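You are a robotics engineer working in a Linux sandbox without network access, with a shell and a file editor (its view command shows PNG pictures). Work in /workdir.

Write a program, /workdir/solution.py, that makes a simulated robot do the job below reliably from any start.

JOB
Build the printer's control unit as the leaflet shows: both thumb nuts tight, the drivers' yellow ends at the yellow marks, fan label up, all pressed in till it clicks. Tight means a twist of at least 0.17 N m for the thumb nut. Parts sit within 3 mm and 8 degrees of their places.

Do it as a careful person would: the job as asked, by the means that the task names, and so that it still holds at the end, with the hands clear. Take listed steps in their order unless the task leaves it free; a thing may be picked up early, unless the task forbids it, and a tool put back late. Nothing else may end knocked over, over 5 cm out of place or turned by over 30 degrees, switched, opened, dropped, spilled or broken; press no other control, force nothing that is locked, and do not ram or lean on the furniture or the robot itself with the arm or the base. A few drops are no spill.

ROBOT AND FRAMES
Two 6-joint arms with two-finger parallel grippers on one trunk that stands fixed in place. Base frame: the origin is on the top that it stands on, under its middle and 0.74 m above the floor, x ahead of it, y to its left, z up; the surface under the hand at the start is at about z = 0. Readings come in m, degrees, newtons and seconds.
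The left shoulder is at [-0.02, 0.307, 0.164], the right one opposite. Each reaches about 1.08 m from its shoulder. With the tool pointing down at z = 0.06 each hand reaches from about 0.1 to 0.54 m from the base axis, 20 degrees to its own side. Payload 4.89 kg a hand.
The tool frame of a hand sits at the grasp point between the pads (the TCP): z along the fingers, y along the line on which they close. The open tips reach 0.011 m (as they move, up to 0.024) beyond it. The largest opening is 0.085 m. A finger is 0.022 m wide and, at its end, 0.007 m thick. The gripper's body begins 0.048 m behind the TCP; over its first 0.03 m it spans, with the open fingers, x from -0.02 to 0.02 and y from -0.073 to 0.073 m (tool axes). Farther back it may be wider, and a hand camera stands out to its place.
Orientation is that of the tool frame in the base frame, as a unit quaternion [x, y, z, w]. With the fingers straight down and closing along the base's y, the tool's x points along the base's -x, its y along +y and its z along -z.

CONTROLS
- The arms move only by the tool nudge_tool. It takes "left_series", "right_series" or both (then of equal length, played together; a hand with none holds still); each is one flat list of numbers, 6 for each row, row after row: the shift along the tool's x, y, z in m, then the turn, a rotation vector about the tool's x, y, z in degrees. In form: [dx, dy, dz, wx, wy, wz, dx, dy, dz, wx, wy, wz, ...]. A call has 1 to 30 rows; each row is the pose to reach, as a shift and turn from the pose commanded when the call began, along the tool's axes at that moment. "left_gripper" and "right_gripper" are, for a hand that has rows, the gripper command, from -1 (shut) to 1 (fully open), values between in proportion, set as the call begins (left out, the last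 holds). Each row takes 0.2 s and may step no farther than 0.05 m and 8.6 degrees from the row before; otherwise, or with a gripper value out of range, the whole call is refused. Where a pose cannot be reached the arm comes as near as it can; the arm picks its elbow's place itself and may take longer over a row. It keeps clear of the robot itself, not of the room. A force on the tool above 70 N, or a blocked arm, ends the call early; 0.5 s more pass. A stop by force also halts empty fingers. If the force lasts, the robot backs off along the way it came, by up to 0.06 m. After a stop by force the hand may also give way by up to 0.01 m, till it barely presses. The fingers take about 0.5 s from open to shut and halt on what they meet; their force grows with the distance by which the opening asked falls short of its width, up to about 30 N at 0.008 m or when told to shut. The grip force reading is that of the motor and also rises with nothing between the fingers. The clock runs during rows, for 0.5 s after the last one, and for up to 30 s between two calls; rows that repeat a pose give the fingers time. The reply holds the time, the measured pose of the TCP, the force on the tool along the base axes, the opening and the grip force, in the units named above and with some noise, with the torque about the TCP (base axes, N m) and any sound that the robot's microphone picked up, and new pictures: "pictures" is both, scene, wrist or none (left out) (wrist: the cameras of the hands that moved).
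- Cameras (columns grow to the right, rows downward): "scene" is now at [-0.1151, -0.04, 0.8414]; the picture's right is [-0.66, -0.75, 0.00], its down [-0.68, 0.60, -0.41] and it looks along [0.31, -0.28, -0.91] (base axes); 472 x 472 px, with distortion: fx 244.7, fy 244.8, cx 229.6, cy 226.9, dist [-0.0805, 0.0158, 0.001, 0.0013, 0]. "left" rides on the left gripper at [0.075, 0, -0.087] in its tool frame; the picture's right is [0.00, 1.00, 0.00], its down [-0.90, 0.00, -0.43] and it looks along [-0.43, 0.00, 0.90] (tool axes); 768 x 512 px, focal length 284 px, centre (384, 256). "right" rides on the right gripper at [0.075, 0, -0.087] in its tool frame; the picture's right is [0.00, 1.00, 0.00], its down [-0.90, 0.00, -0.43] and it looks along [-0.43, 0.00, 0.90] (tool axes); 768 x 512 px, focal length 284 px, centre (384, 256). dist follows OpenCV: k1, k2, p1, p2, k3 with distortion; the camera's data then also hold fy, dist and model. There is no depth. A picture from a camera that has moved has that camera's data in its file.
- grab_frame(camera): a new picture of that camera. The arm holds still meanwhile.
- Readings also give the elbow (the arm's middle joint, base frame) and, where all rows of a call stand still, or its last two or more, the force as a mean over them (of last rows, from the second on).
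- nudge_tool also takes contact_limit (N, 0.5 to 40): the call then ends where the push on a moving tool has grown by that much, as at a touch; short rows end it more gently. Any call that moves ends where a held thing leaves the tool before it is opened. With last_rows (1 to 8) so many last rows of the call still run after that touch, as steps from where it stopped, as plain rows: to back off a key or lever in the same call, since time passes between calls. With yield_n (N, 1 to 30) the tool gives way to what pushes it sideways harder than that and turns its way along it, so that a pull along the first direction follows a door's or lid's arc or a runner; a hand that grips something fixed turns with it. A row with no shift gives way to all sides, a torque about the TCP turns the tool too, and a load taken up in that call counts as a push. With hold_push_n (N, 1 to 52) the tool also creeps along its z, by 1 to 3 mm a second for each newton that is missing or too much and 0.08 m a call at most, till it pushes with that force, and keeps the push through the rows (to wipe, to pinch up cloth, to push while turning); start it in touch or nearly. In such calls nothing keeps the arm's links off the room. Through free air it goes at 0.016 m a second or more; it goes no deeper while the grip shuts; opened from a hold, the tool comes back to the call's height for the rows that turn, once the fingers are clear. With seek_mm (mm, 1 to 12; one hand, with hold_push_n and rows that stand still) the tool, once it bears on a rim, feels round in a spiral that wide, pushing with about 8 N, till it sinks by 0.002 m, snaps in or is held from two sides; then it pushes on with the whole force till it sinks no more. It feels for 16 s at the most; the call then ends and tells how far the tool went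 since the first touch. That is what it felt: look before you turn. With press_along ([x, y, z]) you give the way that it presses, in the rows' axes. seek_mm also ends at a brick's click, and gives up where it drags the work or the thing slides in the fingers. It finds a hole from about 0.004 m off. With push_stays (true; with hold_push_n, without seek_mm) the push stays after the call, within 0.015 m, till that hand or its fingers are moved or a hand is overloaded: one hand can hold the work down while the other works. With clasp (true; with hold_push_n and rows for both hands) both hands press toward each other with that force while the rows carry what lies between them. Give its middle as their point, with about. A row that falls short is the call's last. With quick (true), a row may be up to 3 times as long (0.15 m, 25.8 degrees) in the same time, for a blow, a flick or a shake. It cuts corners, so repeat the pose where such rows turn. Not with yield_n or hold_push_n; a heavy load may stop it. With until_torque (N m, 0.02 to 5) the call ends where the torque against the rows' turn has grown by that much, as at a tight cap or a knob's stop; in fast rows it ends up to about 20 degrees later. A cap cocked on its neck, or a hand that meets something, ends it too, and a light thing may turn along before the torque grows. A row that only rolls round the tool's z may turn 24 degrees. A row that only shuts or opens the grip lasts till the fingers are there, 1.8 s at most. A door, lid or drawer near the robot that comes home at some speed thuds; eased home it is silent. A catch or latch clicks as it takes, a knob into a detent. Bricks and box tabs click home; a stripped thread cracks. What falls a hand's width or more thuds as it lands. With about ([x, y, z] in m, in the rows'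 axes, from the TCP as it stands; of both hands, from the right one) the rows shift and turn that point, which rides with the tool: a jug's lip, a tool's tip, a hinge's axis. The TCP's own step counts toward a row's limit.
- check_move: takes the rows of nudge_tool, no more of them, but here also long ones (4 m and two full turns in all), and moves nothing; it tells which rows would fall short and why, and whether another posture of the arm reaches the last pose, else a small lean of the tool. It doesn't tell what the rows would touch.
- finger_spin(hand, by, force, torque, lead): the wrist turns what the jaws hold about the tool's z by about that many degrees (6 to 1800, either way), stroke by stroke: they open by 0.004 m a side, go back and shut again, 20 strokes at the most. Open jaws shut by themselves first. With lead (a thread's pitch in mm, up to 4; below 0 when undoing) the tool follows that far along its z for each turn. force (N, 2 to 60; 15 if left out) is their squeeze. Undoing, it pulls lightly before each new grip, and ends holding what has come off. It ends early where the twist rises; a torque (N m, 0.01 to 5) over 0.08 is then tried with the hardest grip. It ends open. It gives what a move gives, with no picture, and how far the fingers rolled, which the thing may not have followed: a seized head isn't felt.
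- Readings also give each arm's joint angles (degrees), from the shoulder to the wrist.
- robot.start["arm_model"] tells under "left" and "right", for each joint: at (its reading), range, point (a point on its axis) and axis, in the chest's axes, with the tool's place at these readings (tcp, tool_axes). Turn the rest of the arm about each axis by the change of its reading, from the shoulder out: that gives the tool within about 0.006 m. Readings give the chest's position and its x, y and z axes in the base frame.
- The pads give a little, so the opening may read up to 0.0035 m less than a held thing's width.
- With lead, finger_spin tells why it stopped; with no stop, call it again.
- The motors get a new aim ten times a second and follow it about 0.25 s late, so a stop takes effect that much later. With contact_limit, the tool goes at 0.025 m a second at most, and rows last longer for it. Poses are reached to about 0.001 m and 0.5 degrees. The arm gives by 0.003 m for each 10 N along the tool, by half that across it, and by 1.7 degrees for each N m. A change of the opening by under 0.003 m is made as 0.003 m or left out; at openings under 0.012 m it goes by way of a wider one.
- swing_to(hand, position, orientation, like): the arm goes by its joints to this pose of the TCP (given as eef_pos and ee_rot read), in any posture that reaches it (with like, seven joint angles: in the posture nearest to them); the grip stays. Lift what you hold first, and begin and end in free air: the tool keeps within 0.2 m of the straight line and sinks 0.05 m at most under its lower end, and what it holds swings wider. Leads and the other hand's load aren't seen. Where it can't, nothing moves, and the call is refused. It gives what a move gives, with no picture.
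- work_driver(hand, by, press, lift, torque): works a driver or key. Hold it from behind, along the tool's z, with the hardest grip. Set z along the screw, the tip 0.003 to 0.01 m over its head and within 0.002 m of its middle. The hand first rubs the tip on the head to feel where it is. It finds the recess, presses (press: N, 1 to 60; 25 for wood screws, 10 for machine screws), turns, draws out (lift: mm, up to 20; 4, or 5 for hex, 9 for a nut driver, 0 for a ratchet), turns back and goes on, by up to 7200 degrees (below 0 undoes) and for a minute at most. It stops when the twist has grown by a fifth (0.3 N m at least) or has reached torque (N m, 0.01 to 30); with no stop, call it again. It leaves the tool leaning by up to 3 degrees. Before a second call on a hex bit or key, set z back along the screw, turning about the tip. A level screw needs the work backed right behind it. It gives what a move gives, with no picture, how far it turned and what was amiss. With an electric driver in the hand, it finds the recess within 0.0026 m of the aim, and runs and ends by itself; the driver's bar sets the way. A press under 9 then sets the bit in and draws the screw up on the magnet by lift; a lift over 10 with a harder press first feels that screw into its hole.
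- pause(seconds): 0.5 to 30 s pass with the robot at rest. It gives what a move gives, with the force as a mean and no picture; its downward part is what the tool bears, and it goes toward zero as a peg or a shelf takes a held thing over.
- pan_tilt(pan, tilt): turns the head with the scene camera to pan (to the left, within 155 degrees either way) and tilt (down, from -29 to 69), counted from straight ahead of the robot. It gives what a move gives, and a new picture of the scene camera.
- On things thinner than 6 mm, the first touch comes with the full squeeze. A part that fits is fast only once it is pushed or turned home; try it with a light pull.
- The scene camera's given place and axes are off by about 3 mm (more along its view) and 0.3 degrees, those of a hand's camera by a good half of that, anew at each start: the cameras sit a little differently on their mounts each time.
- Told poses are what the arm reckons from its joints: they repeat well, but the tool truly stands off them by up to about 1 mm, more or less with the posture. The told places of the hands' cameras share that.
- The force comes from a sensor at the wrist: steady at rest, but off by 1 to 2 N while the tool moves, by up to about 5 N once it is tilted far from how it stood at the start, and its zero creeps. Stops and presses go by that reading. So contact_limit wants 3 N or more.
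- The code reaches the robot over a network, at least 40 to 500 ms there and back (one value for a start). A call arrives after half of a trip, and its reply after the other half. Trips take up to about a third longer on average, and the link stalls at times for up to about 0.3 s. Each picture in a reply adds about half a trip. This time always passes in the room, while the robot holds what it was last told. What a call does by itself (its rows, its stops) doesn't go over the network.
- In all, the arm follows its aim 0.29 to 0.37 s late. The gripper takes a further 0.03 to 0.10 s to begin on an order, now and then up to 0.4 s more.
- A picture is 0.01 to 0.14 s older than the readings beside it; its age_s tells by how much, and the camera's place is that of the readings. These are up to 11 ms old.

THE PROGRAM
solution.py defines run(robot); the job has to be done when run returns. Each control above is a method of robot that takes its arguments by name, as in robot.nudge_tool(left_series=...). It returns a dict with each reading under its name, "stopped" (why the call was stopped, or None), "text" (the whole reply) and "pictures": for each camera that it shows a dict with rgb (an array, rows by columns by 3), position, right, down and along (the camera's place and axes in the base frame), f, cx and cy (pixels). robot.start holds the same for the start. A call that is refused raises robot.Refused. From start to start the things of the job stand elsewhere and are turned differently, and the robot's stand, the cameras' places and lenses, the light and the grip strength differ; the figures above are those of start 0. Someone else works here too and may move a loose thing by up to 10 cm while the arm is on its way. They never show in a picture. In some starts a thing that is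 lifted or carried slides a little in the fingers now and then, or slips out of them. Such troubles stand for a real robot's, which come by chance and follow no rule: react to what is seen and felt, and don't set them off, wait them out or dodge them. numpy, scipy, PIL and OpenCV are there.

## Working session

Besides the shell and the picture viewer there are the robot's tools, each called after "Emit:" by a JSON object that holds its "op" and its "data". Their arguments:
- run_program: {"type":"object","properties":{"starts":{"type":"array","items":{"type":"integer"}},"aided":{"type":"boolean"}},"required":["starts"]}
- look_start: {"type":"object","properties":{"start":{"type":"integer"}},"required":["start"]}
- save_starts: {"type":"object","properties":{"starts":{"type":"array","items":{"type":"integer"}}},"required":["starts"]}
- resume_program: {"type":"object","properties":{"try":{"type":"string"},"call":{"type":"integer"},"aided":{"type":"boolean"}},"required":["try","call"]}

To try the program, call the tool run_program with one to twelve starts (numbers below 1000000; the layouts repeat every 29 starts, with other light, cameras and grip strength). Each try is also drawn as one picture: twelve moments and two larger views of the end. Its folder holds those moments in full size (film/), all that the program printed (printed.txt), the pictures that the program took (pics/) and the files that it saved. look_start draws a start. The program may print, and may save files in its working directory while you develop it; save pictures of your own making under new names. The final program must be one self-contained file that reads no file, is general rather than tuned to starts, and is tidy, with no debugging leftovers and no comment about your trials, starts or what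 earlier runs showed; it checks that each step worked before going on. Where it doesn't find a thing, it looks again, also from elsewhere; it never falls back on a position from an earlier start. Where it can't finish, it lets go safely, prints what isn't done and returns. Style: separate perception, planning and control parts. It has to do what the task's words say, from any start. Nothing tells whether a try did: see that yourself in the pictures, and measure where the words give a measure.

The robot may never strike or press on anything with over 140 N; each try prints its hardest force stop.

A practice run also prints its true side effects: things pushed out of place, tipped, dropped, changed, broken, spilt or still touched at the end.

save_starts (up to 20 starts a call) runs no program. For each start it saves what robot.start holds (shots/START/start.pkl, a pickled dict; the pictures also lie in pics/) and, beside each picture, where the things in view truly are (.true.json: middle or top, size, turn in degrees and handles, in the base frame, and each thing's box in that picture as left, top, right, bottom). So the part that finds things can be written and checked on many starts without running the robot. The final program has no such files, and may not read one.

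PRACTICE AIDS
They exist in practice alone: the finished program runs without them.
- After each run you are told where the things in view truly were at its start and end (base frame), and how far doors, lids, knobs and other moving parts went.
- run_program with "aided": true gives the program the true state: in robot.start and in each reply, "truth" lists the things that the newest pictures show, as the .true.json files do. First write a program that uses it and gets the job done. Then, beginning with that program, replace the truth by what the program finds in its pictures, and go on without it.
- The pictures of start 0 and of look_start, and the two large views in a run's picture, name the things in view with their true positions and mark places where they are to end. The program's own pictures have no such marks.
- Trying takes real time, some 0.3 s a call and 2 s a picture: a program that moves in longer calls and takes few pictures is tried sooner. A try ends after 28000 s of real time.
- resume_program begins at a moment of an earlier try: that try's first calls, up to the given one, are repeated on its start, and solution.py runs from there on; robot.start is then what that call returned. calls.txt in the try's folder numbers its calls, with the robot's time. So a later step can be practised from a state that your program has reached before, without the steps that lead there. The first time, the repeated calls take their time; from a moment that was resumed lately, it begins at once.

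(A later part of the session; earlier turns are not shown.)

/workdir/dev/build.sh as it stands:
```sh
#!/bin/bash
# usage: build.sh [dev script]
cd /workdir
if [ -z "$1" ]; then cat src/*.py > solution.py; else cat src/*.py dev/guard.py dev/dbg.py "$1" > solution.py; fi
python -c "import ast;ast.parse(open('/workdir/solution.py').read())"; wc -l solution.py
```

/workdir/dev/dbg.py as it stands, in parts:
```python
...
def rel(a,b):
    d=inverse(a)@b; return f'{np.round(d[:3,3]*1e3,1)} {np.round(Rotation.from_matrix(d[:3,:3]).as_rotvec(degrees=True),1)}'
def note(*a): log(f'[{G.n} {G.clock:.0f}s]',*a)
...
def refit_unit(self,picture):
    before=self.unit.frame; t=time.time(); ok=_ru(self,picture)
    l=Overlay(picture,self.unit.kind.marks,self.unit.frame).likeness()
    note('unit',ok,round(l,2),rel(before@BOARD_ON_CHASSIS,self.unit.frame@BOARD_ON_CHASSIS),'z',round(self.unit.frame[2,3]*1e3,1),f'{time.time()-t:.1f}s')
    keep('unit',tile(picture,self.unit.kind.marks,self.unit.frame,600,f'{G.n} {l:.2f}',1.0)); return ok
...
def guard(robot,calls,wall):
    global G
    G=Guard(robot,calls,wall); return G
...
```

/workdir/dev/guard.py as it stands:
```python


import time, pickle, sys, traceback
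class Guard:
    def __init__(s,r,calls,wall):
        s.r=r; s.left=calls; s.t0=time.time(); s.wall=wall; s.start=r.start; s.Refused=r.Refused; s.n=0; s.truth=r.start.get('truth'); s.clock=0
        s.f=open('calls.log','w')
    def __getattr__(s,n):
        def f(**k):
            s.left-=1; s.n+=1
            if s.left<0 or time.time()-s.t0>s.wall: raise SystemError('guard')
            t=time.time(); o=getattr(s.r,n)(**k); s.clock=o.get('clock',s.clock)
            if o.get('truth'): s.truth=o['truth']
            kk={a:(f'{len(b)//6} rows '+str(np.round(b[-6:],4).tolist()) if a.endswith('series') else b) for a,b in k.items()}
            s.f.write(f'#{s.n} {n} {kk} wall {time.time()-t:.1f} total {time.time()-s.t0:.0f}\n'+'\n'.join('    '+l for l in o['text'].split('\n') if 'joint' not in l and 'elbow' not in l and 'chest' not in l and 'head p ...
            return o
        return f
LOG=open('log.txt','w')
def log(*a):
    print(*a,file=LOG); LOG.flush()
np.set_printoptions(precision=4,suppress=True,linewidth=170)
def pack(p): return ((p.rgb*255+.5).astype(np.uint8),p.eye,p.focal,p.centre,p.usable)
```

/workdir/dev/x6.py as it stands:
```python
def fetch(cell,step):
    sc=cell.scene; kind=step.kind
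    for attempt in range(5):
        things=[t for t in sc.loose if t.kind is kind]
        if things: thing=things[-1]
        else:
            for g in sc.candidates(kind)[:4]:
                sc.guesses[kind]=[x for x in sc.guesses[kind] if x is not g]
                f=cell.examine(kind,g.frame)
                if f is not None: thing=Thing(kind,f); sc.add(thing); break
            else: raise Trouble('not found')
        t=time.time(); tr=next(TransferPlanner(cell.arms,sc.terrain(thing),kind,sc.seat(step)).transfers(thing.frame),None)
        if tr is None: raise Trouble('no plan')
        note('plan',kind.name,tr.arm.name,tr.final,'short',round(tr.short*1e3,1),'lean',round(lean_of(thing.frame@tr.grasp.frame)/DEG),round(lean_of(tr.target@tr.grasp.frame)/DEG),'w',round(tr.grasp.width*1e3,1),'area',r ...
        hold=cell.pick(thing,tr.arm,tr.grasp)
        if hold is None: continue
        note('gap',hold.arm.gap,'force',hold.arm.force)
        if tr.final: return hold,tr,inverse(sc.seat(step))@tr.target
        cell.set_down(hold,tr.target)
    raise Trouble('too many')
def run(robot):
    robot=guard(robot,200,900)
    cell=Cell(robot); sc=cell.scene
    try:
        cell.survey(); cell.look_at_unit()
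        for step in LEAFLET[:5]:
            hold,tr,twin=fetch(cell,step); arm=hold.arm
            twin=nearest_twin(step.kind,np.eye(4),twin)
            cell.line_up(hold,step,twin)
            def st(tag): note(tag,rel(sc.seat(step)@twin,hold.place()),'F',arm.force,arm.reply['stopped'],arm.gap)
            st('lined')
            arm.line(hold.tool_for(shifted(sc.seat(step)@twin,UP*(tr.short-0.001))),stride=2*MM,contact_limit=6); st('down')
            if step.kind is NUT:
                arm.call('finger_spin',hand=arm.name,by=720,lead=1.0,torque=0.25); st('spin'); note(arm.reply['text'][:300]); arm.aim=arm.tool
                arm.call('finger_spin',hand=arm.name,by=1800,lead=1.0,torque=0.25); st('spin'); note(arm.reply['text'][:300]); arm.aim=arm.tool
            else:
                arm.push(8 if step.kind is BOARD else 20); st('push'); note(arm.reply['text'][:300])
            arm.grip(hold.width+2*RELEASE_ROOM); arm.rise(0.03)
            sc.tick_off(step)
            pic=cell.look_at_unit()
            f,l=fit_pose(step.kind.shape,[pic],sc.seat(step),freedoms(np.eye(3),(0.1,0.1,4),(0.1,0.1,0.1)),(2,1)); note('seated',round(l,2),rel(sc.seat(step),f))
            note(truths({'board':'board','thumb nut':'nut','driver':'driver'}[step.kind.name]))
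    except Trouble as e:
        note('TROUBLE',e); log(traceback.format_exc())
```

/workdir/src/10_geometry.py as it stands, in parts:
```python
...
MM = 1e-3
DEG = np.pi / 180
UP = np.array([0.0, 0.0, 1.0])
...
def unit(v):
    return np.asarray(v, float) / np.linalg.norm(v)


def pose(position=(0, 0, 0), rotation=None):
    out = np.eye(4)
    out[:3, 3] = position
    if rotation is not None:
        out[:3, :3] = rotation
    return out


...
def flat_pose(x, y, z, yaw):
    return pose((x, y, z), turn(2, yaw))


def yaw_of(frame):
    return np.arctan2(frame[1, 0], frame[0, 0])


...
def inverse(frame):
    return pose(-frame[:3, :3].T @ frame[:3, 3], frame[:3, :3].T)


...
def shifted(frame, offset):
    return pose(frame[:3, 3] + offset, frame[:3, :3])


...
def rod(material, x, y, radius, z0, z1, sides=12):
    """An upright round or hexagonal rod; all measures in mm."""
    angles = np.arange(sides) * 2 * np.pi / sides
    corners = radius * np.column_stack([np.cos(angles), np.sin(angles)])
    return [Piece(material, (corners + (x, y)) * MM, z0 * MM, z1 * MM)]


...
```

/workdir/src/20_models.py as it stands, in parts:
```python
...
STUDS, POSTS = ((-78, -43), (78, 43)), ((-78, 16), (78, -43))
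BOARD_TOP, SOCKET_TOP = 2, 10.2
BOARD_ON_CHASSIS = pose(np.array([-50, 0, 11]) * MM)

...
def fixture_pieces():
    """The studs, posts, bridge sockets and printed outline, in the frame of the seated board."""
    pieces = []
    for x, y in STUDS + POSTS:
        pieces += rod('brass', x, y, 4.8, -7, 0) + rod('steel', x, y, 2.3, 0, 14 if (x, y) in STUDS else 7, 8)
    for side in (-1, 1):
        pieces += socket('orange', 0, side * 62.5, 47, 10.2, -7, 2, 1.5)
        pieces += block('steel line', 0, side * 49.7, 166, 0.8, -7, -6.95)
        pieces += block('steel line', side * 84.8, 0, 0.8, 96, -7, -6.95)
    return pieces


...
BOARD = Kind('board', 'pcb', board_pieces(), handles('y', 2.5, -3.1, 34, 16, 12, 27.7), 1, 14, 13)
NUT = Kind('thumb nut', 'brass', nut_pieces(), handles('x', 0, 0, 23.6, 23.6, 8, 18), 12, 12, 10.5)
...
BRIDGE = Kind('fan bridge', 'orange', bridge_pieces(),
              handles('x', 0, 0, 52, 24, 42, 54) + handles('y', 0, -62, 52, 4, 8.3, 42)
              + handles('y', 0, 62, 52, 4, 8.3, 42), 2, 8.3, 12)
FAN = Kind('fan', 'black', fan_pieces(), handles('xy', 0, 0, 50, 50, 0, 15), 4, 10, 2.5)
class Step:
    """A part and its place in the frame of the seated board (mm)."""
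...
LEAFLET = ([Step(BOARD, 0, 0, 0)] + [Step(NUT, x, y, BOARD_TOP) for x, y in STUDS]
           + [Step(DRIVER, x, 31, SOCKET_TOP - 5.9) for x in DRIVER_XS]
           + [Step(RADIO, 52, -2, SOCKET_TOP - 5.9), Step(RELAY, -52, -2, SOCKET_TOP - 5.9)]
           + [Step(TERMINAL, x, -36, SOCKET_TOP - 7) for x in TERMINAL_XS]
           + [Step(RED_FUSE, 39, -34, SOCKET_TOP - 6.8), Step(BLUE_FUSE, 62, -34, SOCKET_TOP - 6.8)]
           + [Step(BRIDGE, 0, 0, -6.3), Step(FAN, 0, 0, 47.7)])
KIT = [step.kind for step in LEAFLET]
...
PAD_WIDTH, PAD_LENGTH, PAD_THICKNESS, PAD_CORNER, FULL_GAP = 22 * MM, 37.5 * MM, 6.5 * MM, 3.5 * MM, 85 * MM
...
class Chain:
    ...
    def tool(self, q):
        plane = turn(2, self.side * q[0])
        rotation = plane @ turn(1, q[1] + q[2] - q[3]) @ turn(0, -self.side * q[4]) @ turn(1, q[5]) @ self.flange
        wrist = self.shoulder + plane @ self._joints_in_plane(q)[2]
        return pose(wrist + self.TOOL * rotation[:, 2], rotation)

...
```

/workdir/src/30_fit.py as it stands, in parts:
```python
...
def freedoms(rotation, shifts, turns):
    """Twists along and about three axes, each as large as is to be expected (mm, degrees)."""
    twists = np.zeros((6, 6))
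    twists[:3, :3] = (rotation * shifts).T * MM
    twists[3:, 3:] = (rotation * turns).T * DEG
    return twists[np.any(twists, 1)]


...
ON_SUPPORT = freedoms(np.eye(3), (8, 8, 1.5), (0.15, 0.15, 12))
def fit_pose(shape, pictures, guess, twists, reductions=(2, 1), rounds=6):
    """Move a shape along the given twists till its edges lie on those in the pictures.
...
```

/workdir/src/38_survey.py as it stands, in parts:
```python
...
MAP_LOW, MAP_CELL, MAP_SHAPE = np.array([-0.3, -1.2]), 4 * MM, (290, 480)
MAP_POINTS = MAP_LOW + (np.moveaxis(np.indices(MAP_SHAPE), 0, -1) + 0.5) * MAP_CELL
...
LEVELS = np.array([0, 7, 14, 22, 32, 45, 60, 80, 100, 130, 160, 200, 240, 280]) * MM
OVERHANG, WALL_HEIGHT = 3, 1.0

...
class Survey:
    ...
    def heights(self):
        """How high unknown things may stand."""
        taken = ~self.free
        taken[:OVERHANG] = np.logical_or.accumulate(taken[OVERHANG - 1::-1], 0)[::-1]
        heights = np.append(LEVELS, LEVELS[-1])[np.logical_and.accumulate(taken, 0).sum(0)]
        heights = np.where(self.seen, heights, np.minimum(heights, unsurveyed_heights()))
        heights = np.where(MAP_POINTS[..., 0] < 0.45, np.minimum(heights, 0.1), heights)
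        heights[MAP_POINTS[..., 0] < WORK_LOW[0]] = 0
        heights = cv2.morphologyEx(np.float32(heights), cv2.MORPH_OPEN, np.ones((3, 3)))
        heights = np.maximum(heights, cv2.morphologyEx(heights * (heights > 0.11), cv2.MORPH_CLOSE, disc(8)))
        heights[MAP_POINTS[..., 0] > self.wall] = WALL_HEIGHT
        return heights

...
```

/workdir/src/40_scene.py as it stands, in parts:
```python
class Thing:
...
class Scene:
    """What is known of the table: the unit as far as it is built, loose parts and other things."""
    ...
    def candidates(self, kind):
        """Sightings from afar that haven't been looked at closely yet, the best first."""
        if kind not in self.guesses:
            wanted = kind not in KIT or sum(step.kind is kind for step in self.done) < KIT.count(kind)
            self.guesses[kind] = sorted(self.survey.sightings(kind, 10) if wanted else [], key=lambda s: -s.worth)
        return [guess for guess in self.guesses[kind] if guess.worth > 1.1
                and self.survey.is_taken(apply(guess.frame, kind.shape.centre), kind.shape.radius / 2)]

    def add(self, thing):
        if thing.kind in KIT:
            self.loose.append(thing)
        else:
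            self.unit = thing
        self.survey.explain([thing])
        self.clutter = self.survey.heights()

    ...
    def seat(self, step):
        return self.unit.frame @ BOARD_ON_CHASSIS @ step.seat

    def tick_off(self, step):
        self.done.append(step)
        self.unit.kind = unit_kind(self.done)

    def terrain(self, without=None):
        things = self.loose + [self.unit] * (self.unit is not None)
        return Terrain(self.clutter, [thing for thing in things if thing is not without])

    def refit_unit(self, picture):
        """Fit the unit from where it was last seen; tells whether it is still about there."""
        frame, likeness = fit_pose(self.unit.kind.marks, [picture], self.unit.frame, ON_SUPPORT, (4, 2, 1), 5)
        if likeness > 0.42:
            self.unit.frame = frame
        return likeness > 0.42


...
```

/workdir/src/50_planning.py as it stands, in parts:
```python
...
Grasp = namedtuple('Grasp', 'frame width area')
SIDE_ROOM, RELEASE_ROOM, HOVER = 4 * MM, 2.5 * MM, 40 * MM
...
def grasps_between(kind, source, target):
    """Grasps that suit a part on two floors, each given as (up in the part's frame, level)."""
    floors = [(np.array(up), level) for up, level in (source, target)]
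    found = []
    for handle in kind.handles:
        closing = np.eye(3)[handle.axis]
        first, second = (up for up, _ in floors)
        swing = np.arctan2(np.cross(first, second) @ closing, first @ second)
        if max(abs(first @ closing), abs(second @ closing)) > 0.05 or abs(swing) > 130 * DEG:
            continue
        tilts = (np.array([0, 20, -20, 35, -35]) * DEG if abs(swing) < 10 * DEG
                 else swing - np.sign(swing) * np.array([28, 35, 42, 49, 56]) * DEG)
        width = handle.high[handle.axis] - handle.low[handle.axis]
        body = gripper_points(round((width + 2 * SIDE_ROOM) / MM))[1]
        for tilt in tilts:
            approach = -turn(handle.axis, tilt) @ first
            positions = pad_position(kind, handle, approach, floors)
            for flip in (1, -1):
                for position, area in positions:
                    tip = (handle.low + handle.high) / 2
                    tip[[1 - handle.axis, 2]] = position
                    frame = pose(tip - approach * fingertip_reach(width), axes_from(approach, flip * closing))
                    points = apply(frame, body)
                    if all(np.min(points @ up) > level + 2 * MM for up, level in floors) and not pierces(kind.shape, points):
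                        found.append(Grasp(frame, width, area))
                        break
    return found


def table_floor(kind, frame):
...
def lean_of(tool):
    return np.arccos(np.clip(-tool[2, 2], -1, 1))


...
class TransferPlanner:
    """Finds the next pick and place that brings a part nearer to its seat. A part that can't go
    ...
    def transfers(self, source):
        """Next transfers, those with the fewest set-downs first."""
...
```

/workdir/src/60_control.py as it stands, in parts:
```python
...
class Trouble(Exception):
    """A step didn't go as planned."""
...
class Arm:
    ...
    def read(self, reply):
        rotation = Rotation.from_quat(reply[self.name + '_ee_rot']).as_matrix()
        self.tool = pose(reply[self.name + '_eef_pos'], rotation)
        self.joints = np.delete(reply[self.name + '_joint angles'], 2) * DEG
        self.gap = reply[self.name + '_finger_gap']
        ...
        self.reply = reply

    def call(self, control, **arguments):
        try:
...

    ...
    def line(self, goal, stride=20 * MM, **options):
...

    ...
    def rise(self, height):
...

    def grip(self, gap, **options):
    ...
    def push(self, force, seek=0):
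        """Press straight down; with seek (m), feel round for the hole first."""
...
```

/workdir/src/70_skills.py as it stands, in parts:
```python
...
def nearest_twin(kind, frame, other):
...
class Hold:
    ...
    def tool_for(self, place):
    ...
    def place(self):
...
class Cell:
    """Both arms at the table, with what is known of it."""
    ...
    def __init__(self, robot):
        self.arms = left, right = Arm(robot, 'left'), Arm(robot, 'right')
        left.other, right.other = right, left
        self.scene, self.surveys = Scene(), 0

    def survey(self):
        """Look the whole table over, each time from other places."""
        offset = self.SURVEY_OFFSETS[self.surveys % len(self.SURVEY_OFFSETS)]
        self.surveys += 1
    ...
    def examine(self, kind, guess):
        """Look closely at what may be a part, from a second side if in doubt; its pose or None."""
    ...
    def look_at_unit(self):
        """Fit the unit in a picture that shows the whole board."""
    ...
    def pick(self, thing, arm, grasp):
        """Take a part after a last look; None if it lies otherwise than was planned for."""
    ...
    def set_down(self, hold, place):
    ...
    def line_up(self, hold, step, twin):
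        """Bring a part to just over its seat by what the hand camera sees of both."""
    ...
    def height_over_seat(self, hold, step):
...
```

View /workdir/v/a.png

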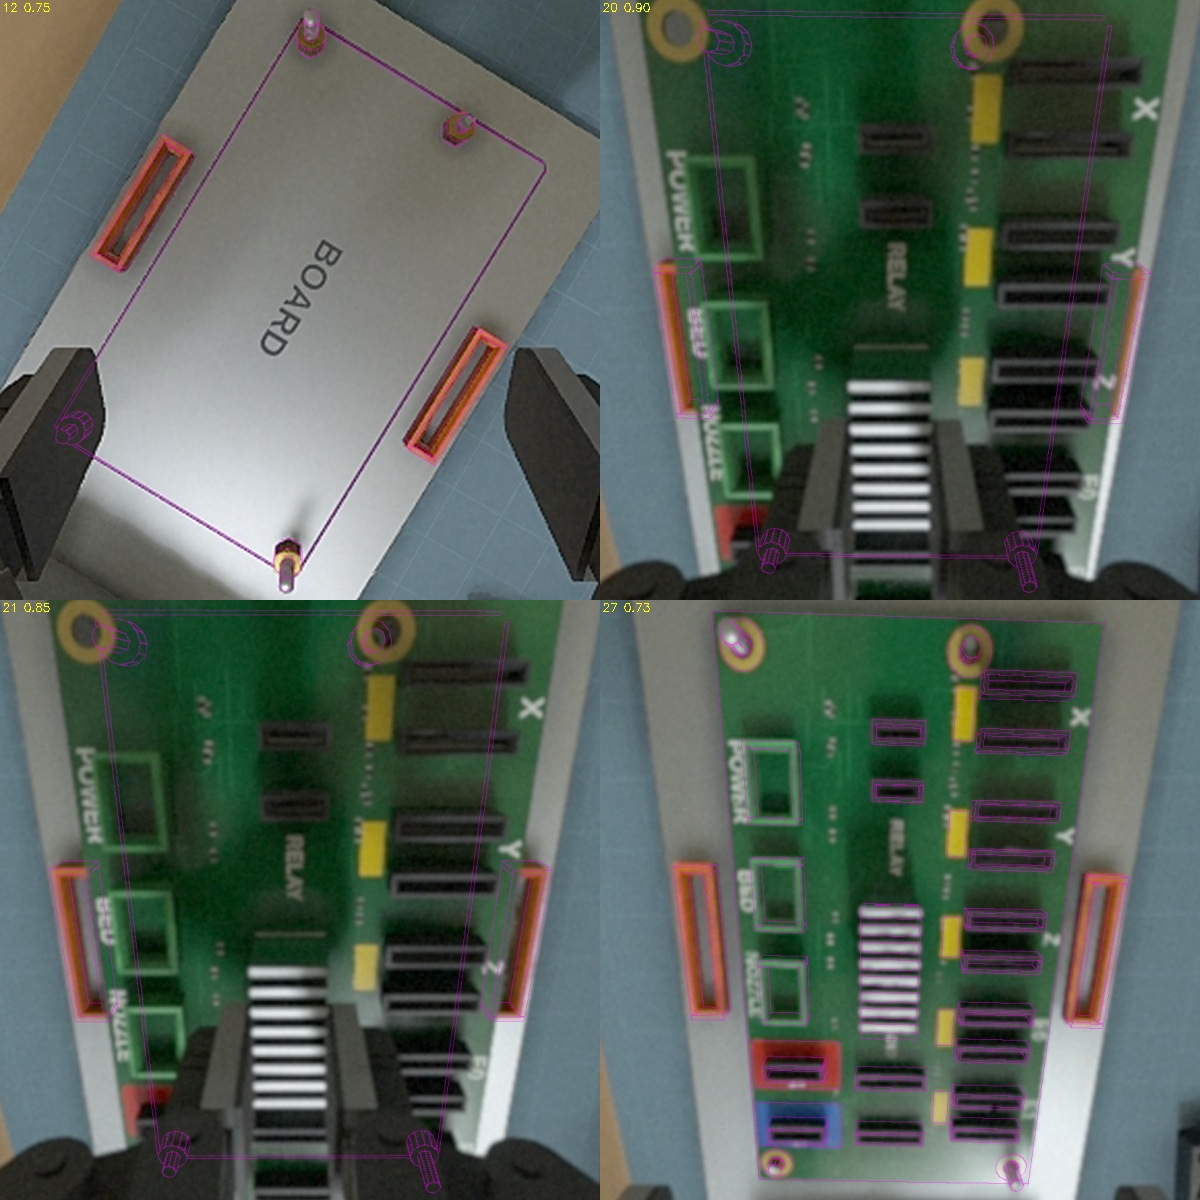

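```bash
cd /workdir; python - <<'E'
import re
def sub(path,a,b,n=1):
    s=open(path).read(); assert a in s,(path,a); open(path,'w').write(s.replace(a,b,n))
m='src/20_models.py'
sub(m,"BOARD_ON_CHASSIS = pose(np.array([-50, 0, 11]) * MM)","BOARD_ON_CHASSIS = pose(np.array([-50, 0, 13.3]) * MM)")
sub(m,"rod('brass', x, y, 4.8, -7, 0) + rod('steel', x, y, 2.3, 0, 14 if (x, y) in STUDS else 7, 8)","rod('brass', x, y, 4.8, -9, 0) + rod('steel', x, y, 2.3, 0, 13 if (x, y) in STUDS else 6, 8)")
sub(m,"47, 10.2, -7, 2, 1.5)","47, 10.2, -9, 1, 1.5)")
sub(m,"166, 0.8, -7, -6.95)","166, 0.8, -9, -8.95)")
sub(m,"0.8, 96, -7, -6.95)","0.8, 96, -9, -8.95)")
sub(m,"Step(BRIDGE, 0, 0, -6.3), Step(FAN, 0, 0, 47.7)","Step(BRIDGE, 0, 0, -7.3), Step(FAN, 0, 0, 46.7)")
s='src/38_survey.py'
sub(s,"""        heights[MAP_POINTS[..., 0] > self.wall] = WALL_HEIGHT
""","""        depths = MAP_POINTS[..., 0] - np.maximum.accumulate(np.where(heights > 0, MAP_LOW[0], MAP_POINTS[..., 0]), 0)
        heights = np.float32(np.where(heights > 0.11, np.minimum(heights, 0.025 + LEAFLET_SLOPE * depths), heights))
        heights[MAP_POINTS[..., 0] > self.wall] = WALL_HEIGHT
""")
sub(s,"OVERHANG, WALL_HEIGHT = 3, 1.0","OVERHANG, WALL_HEIGHT, LEAFLET_SLOPE = 3, 1.0, 2.1")
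sub(s,'"""How high unknown things may stand."""','"""How high unknown things may stand. The only tall ones are leaflets, which lean back."""')
p='src/50_planning.py'
sub(p,"""                        found.append(Grasp(frame, width, area))
                        break
    return found""","""                        found.append(Grasp(frame, width, area))
                        break
    if kind is NUT and found and floors[0][0][2] > 0.99:
        found = [grasp._replace(frame=twin @ grasp.frame) for grasp in found for twin in kind.twins[:6]]
    return found""")
E
OMP_NUM_THREADS=1 python dev/t41.py | tail -n 12; cat dev/truth.py | cut -c1-200 | head -30
```

```text
62 (0.0112, -0.0458, 0.127, np.True_)
92 (0.0112, -0.0458, 0.127, np.True_)
122 (0.0112, -0.0448, 0.127, np.True_)
152 (0.0112, 0.0162, 0.127, np.True_)
-178 (0.0112, 0.0162, 0.127, np.True_)
-148 (0.0112, -0.0129, 0.127, np.True_)
-118 (0.0112, -0.0458, 0.127, np.True_)
-88 (0.0112, -0.0458, 0.127, np.True_)
-58 (0.0112, -0.0448, 0.127, np.True_)
-28 False
2 (0.0112, -0.0144, 0.127, np.True_)
32 (0.0112, -0.0418, 0.127, np.True_)
import json,glob,collections
def truth(k):
    out={}
    for f in glob.glob(f'/workdir/shots/{k}/pics/*.true.json'):
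        d=json.load(open(f)); d=d['things'] if isinstance(d,dict) and 'things' in d else d
        for t in d: out[t['name'],tuple(t['centre'])]=t
    return list(out.values())
```

```bash
cd /workdir; python - <<'E'
def sub(path,a,b,n=1):
    s=open(path).read(); assert a in s,(path,a); open(path,'w').write(s.replace(a,b,n))
c='src/40_scene.py'
sub(c,"""        frame, likeness = fit_pose(self.unit.kind.marks, [picture], self.unit.frame, ON_SUPPORT, (4, 2, 1), 5)
""","""        guess = flat_pose(*self.unit.frame[:2, 3], 0.5 * MM, yaw_of(self.unit.frame))
        frame, likeness = fit_pose(self.unit.kind.marks, [picture], guess, ON_SUPPORT, (4, 2, 1), 5)
""")
k='src/70_skills.py'
sub(k,"""        self.scene, self.surveys = Scene(), 0
""","""        self.scene, self.surveys = Scene(), 0
        for arm in self.arms:
            if arm.tool[0, 3] > 0.57:
                arm.line(shifted(arm.aim, (0.55 - arm.tool[0, 3], 0, 0.02)))
""")
E
cat > dev/x7.py <<'E'
def fetch(cell,step):
    sc=cell.scene; kind=step.kind
    for attempt in range(6):
        things=[t for t in sc.loose if t.kind is kind]
        if things: thing=things[-1]
        else:
            for g in sc.candidates(kind)[:4]:
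                sc.guesses[kind]=[x for x in sc.guesses[kind] if x is not g]
                f=cell.examine(kind,g.frame)
                if f is not None: thing=Thing(kind,f); sc.add(thing); break
            else: raise Trouble('not found')
        t=time.time(); tr=next(TransferPlanner(cell.arms,sc.terrain(thing),kind,sc.seat(step)).transfers(thing.frame),None)
        if tr is None:
            dump(cell,step,thing); sc.loose.remove(thing); raise Trouble('no plan')
        note('plan',kind.name,tr.arm.name,tr.final,'short',round(tr.short*1e3,1),'lean',round(lean_of(thing.frame@tr.grasp.frame)/DEG),round(lean_of(tr.target@tr.grasp.frame)/DEG),'w',round(tr.grasp.width*1e3,1),'area',round(tr.grasp.area*1e6),f'{time.time()-t:.1f}s')
        try: hold=cell.pick(thing,tr.arm,tr.grasp)
        except Trouble as e:
            note('PICKFAIL',e,tr.arm.gap); tr.arm.grip(min(tr.grasp.width+0.01,FULL_GAP)); tr.arm.rise(0.04)
            if thing in sc.loose: sc.loose.remove(thing)
            cell.survey(); cell.look_at_unit(); continue
        if hold is None: continue
        note('gap',hold.arm.gap,'force',hold.arm.force)
        if tr.final: return hold,tr,inverse(sc.seat(step))@tr.target
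        cell.set_down(hold,tr.target)
    raise Trouble('too many')
def dump(cell,step,thing):
    sc=cell.scene
    pickle.dump(dict(clutter=sc.clutter,unit=sc.unit.frame,done=len(sc.done),step=LEAFLET.index(step),thing=thing.frame,loose=[(t.kind.name,t.frame) for t in sc.loose if t is not thing],joints=[a.joints for a in cell.arms]),open(f'state{G.n}.pkl','wb'))
def said(arm): return ' | '.join(l for l in arm.reply['text'].split('\n') if not l.startswith(('left_','right_','clock','chest','head')))[:400]
def run(robot):
    robot=guard(robot,700,2400)
    cell=Cell(robot); sc=cell.scene
    cell.survey(); cell.look_at_unit()
    for step in LEAFLET:
        note('=====',step.kind.name); kind=step.kind
        try:
            hold,tr,twin=fetch(cell,step); arm=hold.arm
            twin=nearest_twin(step.kind,twin,twin)
            cell.line_up(hold,step,twin)
            def st(tag): note(tag,rel(sc.seat(step)@twin,hold.place()),'F',arm.force,arm.gap,said(arm))
            st('lined')
            arm.line(hold.tool_for(shifted(sc.seat(step)@twin,UP*(tr.short-0.002))),stride=2*MM,contact_limit=5); st('down')
            if step.kind is NUT:
                for i in range(3):
                    arm.call('finger_spin',hand=arm.name,by=1800,lead=1.0,torque=0.22); st('spin'); arm.aim=arm.tool
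                    if 'N m' in arm.reply['text'] or 'twist' in arm.reply['text']: break
            elif kind is BOARD: arm.push(8); st('push')
            elif tr.short==0 or cell.height_over_seat(hold,step)>kind.travel-1.5*MM:
                for force in (10,18,28,36):
                    if any('click' in t for t in arm.heard[-1:]): break
                    arm.push(force,3*MM if cell.height_over_seat(hold,step)>kind.travel-1.5*MM else 0); st(f'push{force}')
            arm.grip(hold.width+2*RELEASE_ROOM); arm.rise(0.03); note('rose',said(arm))
            sc.tick_off(step)
            pic=cell.look_at_unit()
            f,l=fit_pose(step.kind.shape,[pic],sc.seat(step),freedoms(np.eye(3),(0.1,0.1,4),(0.1,0.1,0.1)),(2,1)); note('seated',round(l,2),rel(sc.seat(step),f))
            near=[t for t in G.truth if np.linalg.norm(np.array(t['centre'][:2])-sc.seat(step)[:2,3])<0.008]
            note([(t['name'],t['centre'],t['tilt'],t['foot_top_z']) for t in near],sc.seat(step)[:3,3])
        except Trouble as e:
            note('TROUBLE',e); log(traceback.format_exc())
            if kind is BOARD: return
            for a in cell.arms:
                if a.tool[2,3]<0.15:
                    a.grip(min(a.gap+0.006,FULL_GAP)); a.rise(0.05)
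            if step not in sc.done: sc.done.append(step) if False else None
E
dev/build.sh dev/x7.py
```

```text
1852 solution.py
```

Emit:
{"op": "run_program", "data": {"starts": [1,3,0,2,4,7], "aided": true}}

```text
start 1: the program crashed; ended at 1815 s after 432 calls; force stops 0; side effects: cu bridge is still touched; picture: runs/011_start1/film.png
truly, at the start (base frame, m): controller chassis middle [0.269, -0.082, 0.02], turned 83.0 degrees; control board middle [0.181, 0.228, 0.014], turned -46.0 degrees; stepper driver middle [0.259, -0.309, 0.007], turned 11.0 degrees; terminal block middle [0.347, -0.331, 0.007], turned -153.0 degrees; terminal block middle [0.147, -0.134, 0.007], turned -85.0 degrees; terminal block middle [0.144, -0.235, 0.007], turned 144.0 degrees; blade fuse middle [0.317, 0.224, 0.003], turned -33.0 degrees; blade fuse middle [0.436, -0.116, 0.003], turned 83.0 degrees; relay middle [0.323, 0.306, 0.008], turned -148.0 degrees; radio module middle [0.436, 0.198, 0.009], turned 42.0 degrees; thumb nut middle [0.445, -0.057, 0.009], turned 121.0 degrees; thumb nut middle [0.42, 0.011, 0.009], turned 34.0 degrees; fan bridge middle [0.512, -0.331, 0.026], turned 85.0 degrees; board fan middle [0.441, -0.208, 0.008], turned 55.0 degrees; control unit leaflet middle [0.595, -0.048, 0.133], turned -90.0 degrees; fuse stand middle [0.353, 0.131, 0.006], turned -90.0 degrees
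truly, at the end (base frame, m): controller chassis middle [0.265, -0.082, 0.02], turned 82.0 degrees; control board middle [0.259, -0.131, 0.028], turned 82.0 degrees; stepper driver middle [0.138, -0.321, 0.007], turned -110.0 degrees; stepper driver middle [0.092, -0.308, 0.007], turned 85.0 degrees; stepper driver middle [0.188, -0.397, 0.007], turned -54.0 degrees; stepper driver middle [0.219, -0.19, 0.03], turned 82.0 degrees; stepper driver middle [0.223, -0.161, 0.03], turned 82.0 degrees; terminal block middle [0.288, -0.182, 0.029], turned -98.0 degrees; terminal block middle [0.296, -0.124, 0.028], turned -98.0 degrees; terminal block middle [0.144, -0.235, 0.007], turned 144.0 degrees; blade fuse middle [0.299, -0.097, 0.027], turned 82.0 degrees; blade fuse middle [0.301, -0.082, 0.023], turned -98.0 degrees; relay middle [0.253, -0.183, 0.028], turned 82.0 degrees; radio module middle [0.434, 0.229, 0.009], turned -180.0 degrees; thumb nut middle [0.29, -0.215, 0.025], turned 164.0 degrees; thumb nut middle [0.244, -0.027, 0.016], turned -52.0 degrees
Traceback (most recent call last):
  File "solution.py", line 1825, in run
    hold,tr,twin=fetch(cell,step); arm=hold.arm
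                 ~~~~~^^^^^^^^^^^
  File "solution.py", line 1804, in fetch
    try: hold=cell.pick(thing,tr.arm,tr.grasp)
              ~~~~~~~~~^^^^^^^^^^^^^^^^^^^^^^^
  File "solution.py", line 1701, in pick
    arm.rise(25 * MM)
    ~~~~~~~~^^^^^^^^^
  File "solution.py", line 1547, in rise
    self.line(shifted(self.aim, UP * height), stride=10 * MM)
    ~~~~~~~~~^^^^^^^^^^^^^^^^^^^^^^^^^^^^^^^^^^^^^^^^^^^^^^^^
  File "solution.py", line 1527, in line
    return self.follow(paced([self.aim, goal], stride, 5 * DEG) + [goal], **options)
           ~~~~~~~~~~~^^^^^^^^^^^^^^^^^^^^^^^^^^^^^^^^^^^^^^^^^^^^^^^^^^^^^^^^^^^^^^
  File "solution.py", line 1519, in follow
    self.call('nudge_tool', **{self.name + '_series': np.ravel(rows).tolist()}, **options)
    ~~~~~~~~~^^^^^^^^^^^^^^^^^^^^^^^^^^^^^^^^^^^^^^^^^^^^^^^^^^^^^^^^^^^^^^^^^^^^^^^^^^^^^
  File "solution.py", line 1497, in call
    self.read(getattr(self.robot, control)(**arguments))
              ~~~~~~~~~~~~~~~~~~~~~~~~~~~~^^^^^^^^^^^^^
  File "solution.py", line 1737, in f
    if s.left<0 or time.time()-s.t0>s.wall: raise SystemError('guard')
                                            ^^^^^^^^^^^^^^^^^^^^^^^^^^
SystemError: guard

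start 3: the program crashed; ended at 1977 s after 462 calls; force stops 0; side effects: cu terminal is still touched; picture: runs/011_start3/film.png
truly, at the start (base frame, m): controller chassis middle [0.327, -0.132, 0.02], turned -92.0 degrees; control board middle [0.22, 0.215, 0.014], turned 132.0 degrees; stepper driver middle [0.343, -0.348, 0.007], turned -94.0 degrees; stepper driver middle [0.371, -0.386, 0.012], turned -113.0 degrees; terminal block middle [0.342, -0.471, 0.007], turned 67.0 degrees; terminal block middle [0.433, -0.461, 0.007], turned 39.0 degrees; blade fuse middle [0.455, -0.245, 0.003], turned 110.0 degrees; relay middle [0.274, 0.086, 0.008], turned -128.0 degrees; radio module middle [0.16, -0.068, 0.009], turned 68.0 degrees; thumb nut middle [0.501, -0.106, 0.009], turned 21.0 degrees; thumb nut middle [0.507, 0.1, 0.009], turned 140.0 degrees; fan bridge middle [0.527, -0.407, 0.026], turned 163.0 degrees; board fan middle [0.464, -0.175, 0.008], turned -81.0 degrees; control unit leaflet middle [0.647, -0.1, 0.133], turned -91.0 degrees; fuse stand middle [0.403, 0.081, 0.006], turned -90.0 degrees
truly, at the end (base frame, m): controller chassis middle [0.327, -0.132, 0.02], turned -91.0 degrees; control board middle [0.328, -0.082, 0.028], turned -91.0 degrees; stepper driver middle [0.36, -0.019, 0.03], turned -91.0 degrees; stepper driver middle [0.381, -0.371, 0.012], turned -61.0 degrees; stepper driver middle [0.319, -0.19, 0.013], turned -3.0 degrees; terminal block middle [0.291, -0.342, 0.007], turned 92.0 degrees; terminal block middle [0.313, -0.433, 0.012], turned -30.0 degrees; blade fuse middle [0.352, 0.144, 0.003], turned -37.0 degrees; blade fuse middle [0.455, -0.245, 0.003], turned 110.0 degrees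; relay middle [0.316, -0.023, 0.024], turned 90.0 degrees; radio module middle [0.324, -0.134, 0.035], turned 89.0 degrees; thumb nut middle [0.501, -0.106, 0.009], turned 21.0 degrees; thumb nut middle [0.507, 0.1, 0.009], turned 140.0 degrees; fan bridge middle [0.527, -0.407, 0.026], turned 163.0 degrees; board fan middle [0.464, -0.175, 0.008], turned -81.0 degrees; planet gear middle [0.353, 0.386, 0.01], turned -68.0 degrees
Traceback (most recent call last):
  File "solution.py", line 1825, in run
    hold,tr,twin=fetch(cell,step); arm=hold.arm
                 ~~~~~^^^^^^^^^^^
  File "solution.py", line 1812, in fetch
    cell.set_down(hold,tr.target)
    ~~~~~~~~~~~~~^^^^^^^^^^^^^^^^
  File "solution.py", line 1710, in set_down
    arm.line(hold.tool_for(shifted(place, -UP * 1.5 * MM)), stride=0.5 * MM, contact_limit=3)
    ~~~~~~~~^^^^^^^^^^^^^^^^^^^^^^^^^^^^^^^^^^^^^^^^^^^^^^^^^^^^^^^^^^^^^^^^^^^^^^^^^^^^^^^^^
  File "solution.py", line 1527, in line
    return self.follow(paced([self.aim, goal], stride, 5 * DEG) + [goal], **options)
           ~~~~~~~~~~~^^^^^^^^^^^^^^^^^^^^^^^^^^^^^^^^^^^^^^^^^^^^^^^^^^^^^^^^^^^^^^
  File "solution.py", line 1519, in follow
    self.call('nudge_tool', **{self.name + '_series': np.ravel(rows).tolist()}, **options)
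    ~~~~~~~~~^^^^^^^^^^^^^^^^^^^^^^^^^^^^^^^^^^^^^^^^^^^^^^^^^^^^^^^^^^^^^^^^^^^^^^^^^^^^^
  File "solution.py", line 1497, in call
    self.read(getattr(self.robot, control)(**arguments))
              ~~~~~~~~~~~~~~~~~~~~~~~~~~~~^^^^^^^^^^^^^
  File "solution.py", line 1737, in f
    if s.left<0 or time.time()-s.t0>s.wall: raise SystemError('guard')
                                            ^^^^^^^^^^^^^^^^^^^^^^^^^^
SystemError: guard

start 0: the program ran to its end; ended at 1593 s after 387 calls; force stops 0; side effects: none; picture: runs/011_start0/film.png
truly, at the start (base frame, m): controller chassis middle [0.31, -0.488, 0.02], turned -90.0 degrees; control board middle [0.102, -0.225, 0.014], turned -144.0 degrees; stepper driver middle [0.164, -0.6, 0.007], turned 54.0 degrees; stepper driver middle [0.09, -0.649, 0.007], turned 177.0 degrees; stepper driver middle [0.233, -0.733, 0.007], turned -40.0 degrees; stepper driver middle [0.344, -0.743, 0.007], turned -22.0 degrees; terminal block middle [0.393, -0.678, 0.007], turned 54.0 degrees; terminal block middle [0.464, -0.522, 0.007], turned 139.0 degrees; terminal block middle [0.402, -0.795, 0.007], turned -58.0 degrees; blade fuse middle [0.431, -0.474, 0.003], turned 175.0 degrees; blade fuse middle [0.628, -0.14, 0.003], turned 82.0 degrees; relay middle [0.425, 0.007, 0.008], turned 138.0 degrees; radio module middle [0.481, -0.183, 0.009], turned -45.0 degrees; thumb nut middle [0.502, -0.359, 0.009], turned -114.0 degrees; thumb nut middle [0.448, -0.303, 0.009], turned -28.0 degrees; fan bridge middle [0.464, -0.669, 0.032], turned -1.0 degrees
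truly, at the end (base frame, m): controller chassis middle [0.307, -0.488, 0.02], turned -89.0 degrees; control board middle [0.307, -0.438, 0.028], turned -89.0 degrees; stepper driver middle [0.164, -0.6, 0.007], turned 54.0 degrees; stepper driver middle [0.338, -0.404, 0.03], turned -89.0 degrees; stepper driver middle [0.338, -0.492, 0.03], turned -89.0 degrees; stepper driver middle [0.338, -0.463, 0.03], turned -90.0 degrees; terminal block middle [0.273, -0.392, 0.031], turned -89.0 degrees; terminal block middle [0.464, -0.522, 0.007], turned 139.0 degrees; terminal block middle [0.27, -0.422, 0.029], turned -90.0 degrees; blade fuse middle [0.454, -0.503, 0.003], turned 138.0 degrees; blade fuse middle [0.628, -0.14, 0.003], turned 82.0 degrees; relay middle [0.425, 0.007, 0.008], turned 138.0 degrees; radio module middle [0.294, -0.248, 0.019], turned -30.0 degrees; thumb nut middle [0.502, -0.359, 0.009], turned -114.0 degrees; thumb nut middle [0.35, -0.516, 0.025], turned -145.0 degrees; fan bridge middle [0.464, -0.669, 0.032], turned -1.0 degrees

start 2: the program ran to its end; ended at 1610 s after 426 calls; force stops 0; side effects: none; picture: runs/011_start2/film.png
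truly, at the start (base frame, m): controller chassis middle [0.308, -0.548, 0.02], turned -94.0 degrees; control board middle [0.189, -0.249, 0.014], turned 66.0 degrees; stepper driver middle [0.225, -0.77, 0.007], turned -111.0 degrees; stepper driver middle [0.228, -0.838, 0.007], turned -9.0 degrees; stepper driver middle [0.161, -0.769, 0.007], turned 34.0 degrees; stepper driver middle [0.327, -0.737, 0.007], turned -165.0 degrees; stepper driver middle [0.268, -0.746, 0.007], turned 173.0 degrees; terminal block middle [0.115, -0.724, 0.007], turned 111.0 degrees; terminal block middle [0.426, -0.609, 0.007], turned 147.0 degrees; terminal block middle [0.51, -0.887, 0.007], turned 21.0 degrees; blade fuse middle [0.08, -0.539, 0.003], turned 90.0 degrees; blade fuse middle [0.428, -0.465, 0.003], turned 99.0 degrees; relay middle [0.377, -0.241, 0.008], turned -116.0 degrees; radio module middle [0.336, -0.331, 0.009], turned 92.0 degrees; thumb nut middle [0.469, -0.501, 0.009], turned 162.0 degrees; thumb nut middle [0.487, -0.436, 0.009], turned 125.0 degrees
truly, at the end (base frame, m): controller chassis middle [0.308, -0.548, 0.02], turned -94.0 degrees; control board middle [0.311, -0.498, 0.028], turned -93.0 degrees; stepper driver middle [0.339, -0.554, 0.03], turned -94.0 degrees; stepper driver middle [0.341, -0.525, 0.03], turned -93.0 degrees; stepper driver middle [0.344, -0.466, 0.031], turned -92.0 degrees; stepper driver middle [0.445, -0.696, 0.007], turned 90.0 degrees; stepper driver middle [0.268, -0.746, 0.007], turned 173.0 degrees; terminal block middle [0.274, -0.508, 0.029], turned -93.0 degrees; terminal block middle [0.25, -0.436, 0.016], turned 100.0 degrees; terminal block middle [0.276, -0.479, 0.029], turned 87.0 degrees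; blade fuse middle [0.274, -0.549, 0.022], turned 88.0 degrees; blade fuse middle [0.27, -0.547, 0.027], turned 88.0 degrees; relay middle [0.324, -0.446, 0.03], turned -93.0 degrees; radio module middle [0.302, -0.55, 0.039], turned -93.0 degrees; thumb nut middle [0.348, -0.579, 0.029], turned -117.0 degrees; board fan middle [0.312, -0.499, 0.05], turned 87.0 degrees

start 4: the program ran to its end; ended at 44 s after 12 calls; force stops 0; side effects: none; picture: runs/011_start4/film.png
truly, at the start (base frame, m): controller chassis middle [0.21, -0.311, 0.02], turned 91.0 degrees; control board middle [0.148, -0.039, 0.014], turned -110.0 degrees; stepper driver middle [0.207, -0.501, 0.007], turned 177.0 degrees; stepper driver middle [0.326, -0.489, 0.012], turned -102.0 degrees; stepper driver middle [0.238, -0.653, 0.007], turned 118.0 degrees; stepper driver middle [0.299, -0.544, 0.007], turned -38.0 degrees; stepper driver middle [0.22, -0.602, 0.007], turned 143.0 degrees; terminal block middle [0.337, -0.602, 0.007], turned -92.0 degrees; terminal block middle [0.427, -0.3, 0.007], turned -112.0 degrees; terminal block middle [0.439, -0.425, 0.007], turned 148.0 degrees; blade fuse middle [0.471, -0.246, 0.003], turned -80.0 degrees; blade fuse middle [0.559, -0.049, 0.003], turned -143.0 degrees; relay middle [0.32, 0.029, 0.008], turned 51.0 degrees; radio module middle [0.468, -0.17, 0.009], turned -2.0 degrees; thumb nut middle [0.343, -0.403, 0.009], turned -125.0 degrees; thumb nut middle [0.401, -0.219, 0.009], turned 21.0 degrees
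truly, at the end (base frame, m): controller chassis middle [0.21, -0.311, 0.02], turned 91.0 degrees; control board middle [0.148, -0.039, 0.014], turned -110.0 degrees; stepper driver middle [0.207, -0.501, 0.007], turned 177.0 degrees; stepper driver middle [0.238, -0.653, 0.007], turned 118.0 degrees; stepper driver middle [0.299, -0.544, 0.007], turned -38.0 degrees; stepper driver middle [0.22, -0.602, 0.007], turned 143.0 degrees; terminal block middle [0.337, -0.602, 0.007], turned -92.0 degrees; blade fuse middle [0.471, -0.246, 0.003], turned -80.0 degrees; blade fuse middle [0.559, -0.049, 0.003], turned -143.0 degrees; relay middle [0.32, 0.029, 0.008], turned 51.0 degrees; radio module middle [0.468, -0.17, 0.009], turned -2.0 degrees; thumb nut middle [0.343, -0.403, 0.009], turned -125.0 degrees; thumb nut middle [0.401, -0.219, 0.009], turned 21.0 degrees; fan bridge middle [0.426, -0.634, 0.026], turned 148.0 degrees; board fan middle [0.423, -0.513, 0.008], turned -87.0 degrees; planet gear middle [0.353, 0.326, 0.01], turned -90.0 degrees

start 7: the program ran to its end; ended at 43 s after 12 calls; force stops 0; side effects: none; picture: runs/011_start7/film.png
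truly, at the start (base frame, m): controller chassis middle [0.266, -0.09, 0.02], turned -90.0 degrees; control board middle [0.053, 0.194, 0.014], turned 43.0 degrees; stepper driver middle [0.16, -0.244, 0.007], turned -93.0 degrees; stepper driver middle [0.095, -0.229, 0.007], turned -146.0 degrees; stepper driver middle [0.329, -0.351, 0.007], turned -164.0 degrees; stepper driver middle [0.281, -0.298, 0.012], turned -85.0 degrees; terminal block middle [0.207, -0.353, 0.007], turned -166.0 degrees; terminal block middle [0.327, -0.295, 0.007], turned 127.0 degrees; terminal block middle [0.121, -0.144, 0.007], turned -54.0 degrees; blade fuse middle [0.231, 0.283, 0.003], turned 80.0 degrees; relay middle [0.425, 0.179, 0.008], turned 54.0 degrees; radio module middle [0.26, 0.206, 0.009], turned 96.0 degrees; thumb nut middle [0.45, 0.025, 0.009], turned 93.0 degrees; thumb nut middle [0.399, 0.054, 0.009], turned -75.0 degrees; fan bridge middle [0.406, -0.355, 0.026], turned 178.0 degrees; board fan middle [0.433, -0.089, 0.008], turned -60.0 degrees
truly, at the end (base frame, m): controller chassis middle [0.266, -0.09, 0.02], turned -90.0 degrees; control board middle [0.053, 0.194, 0.014], turned 43.0 degrees; stepper driver middle [0.16, -0.244, 0.007], turned -93.0 degrees; stepper driver middle [0.095, -0.229, 0.007], turned -146.0 degrees; stepper driver middle [0.329, -0.351, 0.007], turned -164.0 degrees; stepper driver middle [0.281, -0.298, 0.012], turned -85.0 degrees; stepper driver middle [0.156, -0.294, 0.007], turned -64.0 degrees; terminal block middle [0.207, -0.353, 0.007], turned -166.0 degrees; terminal block middle [0.327, -0.295, 0.007], turned 127.0 degrees; terminal block middle [0.121, -0.144, 0.007], turned -54.0 degrees; blade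 fuse middle [0.231, 0.283, 0.003], turned 80.0 degrees; blade fuse middle [0.129, -0.064, 0.003], turned -166.0 degrees; relay middle [0.425, 0.179, 0.008], turned 54.0 degrees; radio module middle [0.26, 0.206, 0.009], turned 96.0 degrees; thumb nut middle [0.45, 0.025, 0.009], turned 93.0 degrees; thumb nut middle [0.399, 0.054, 0.009], turned -75.0 degrees
```

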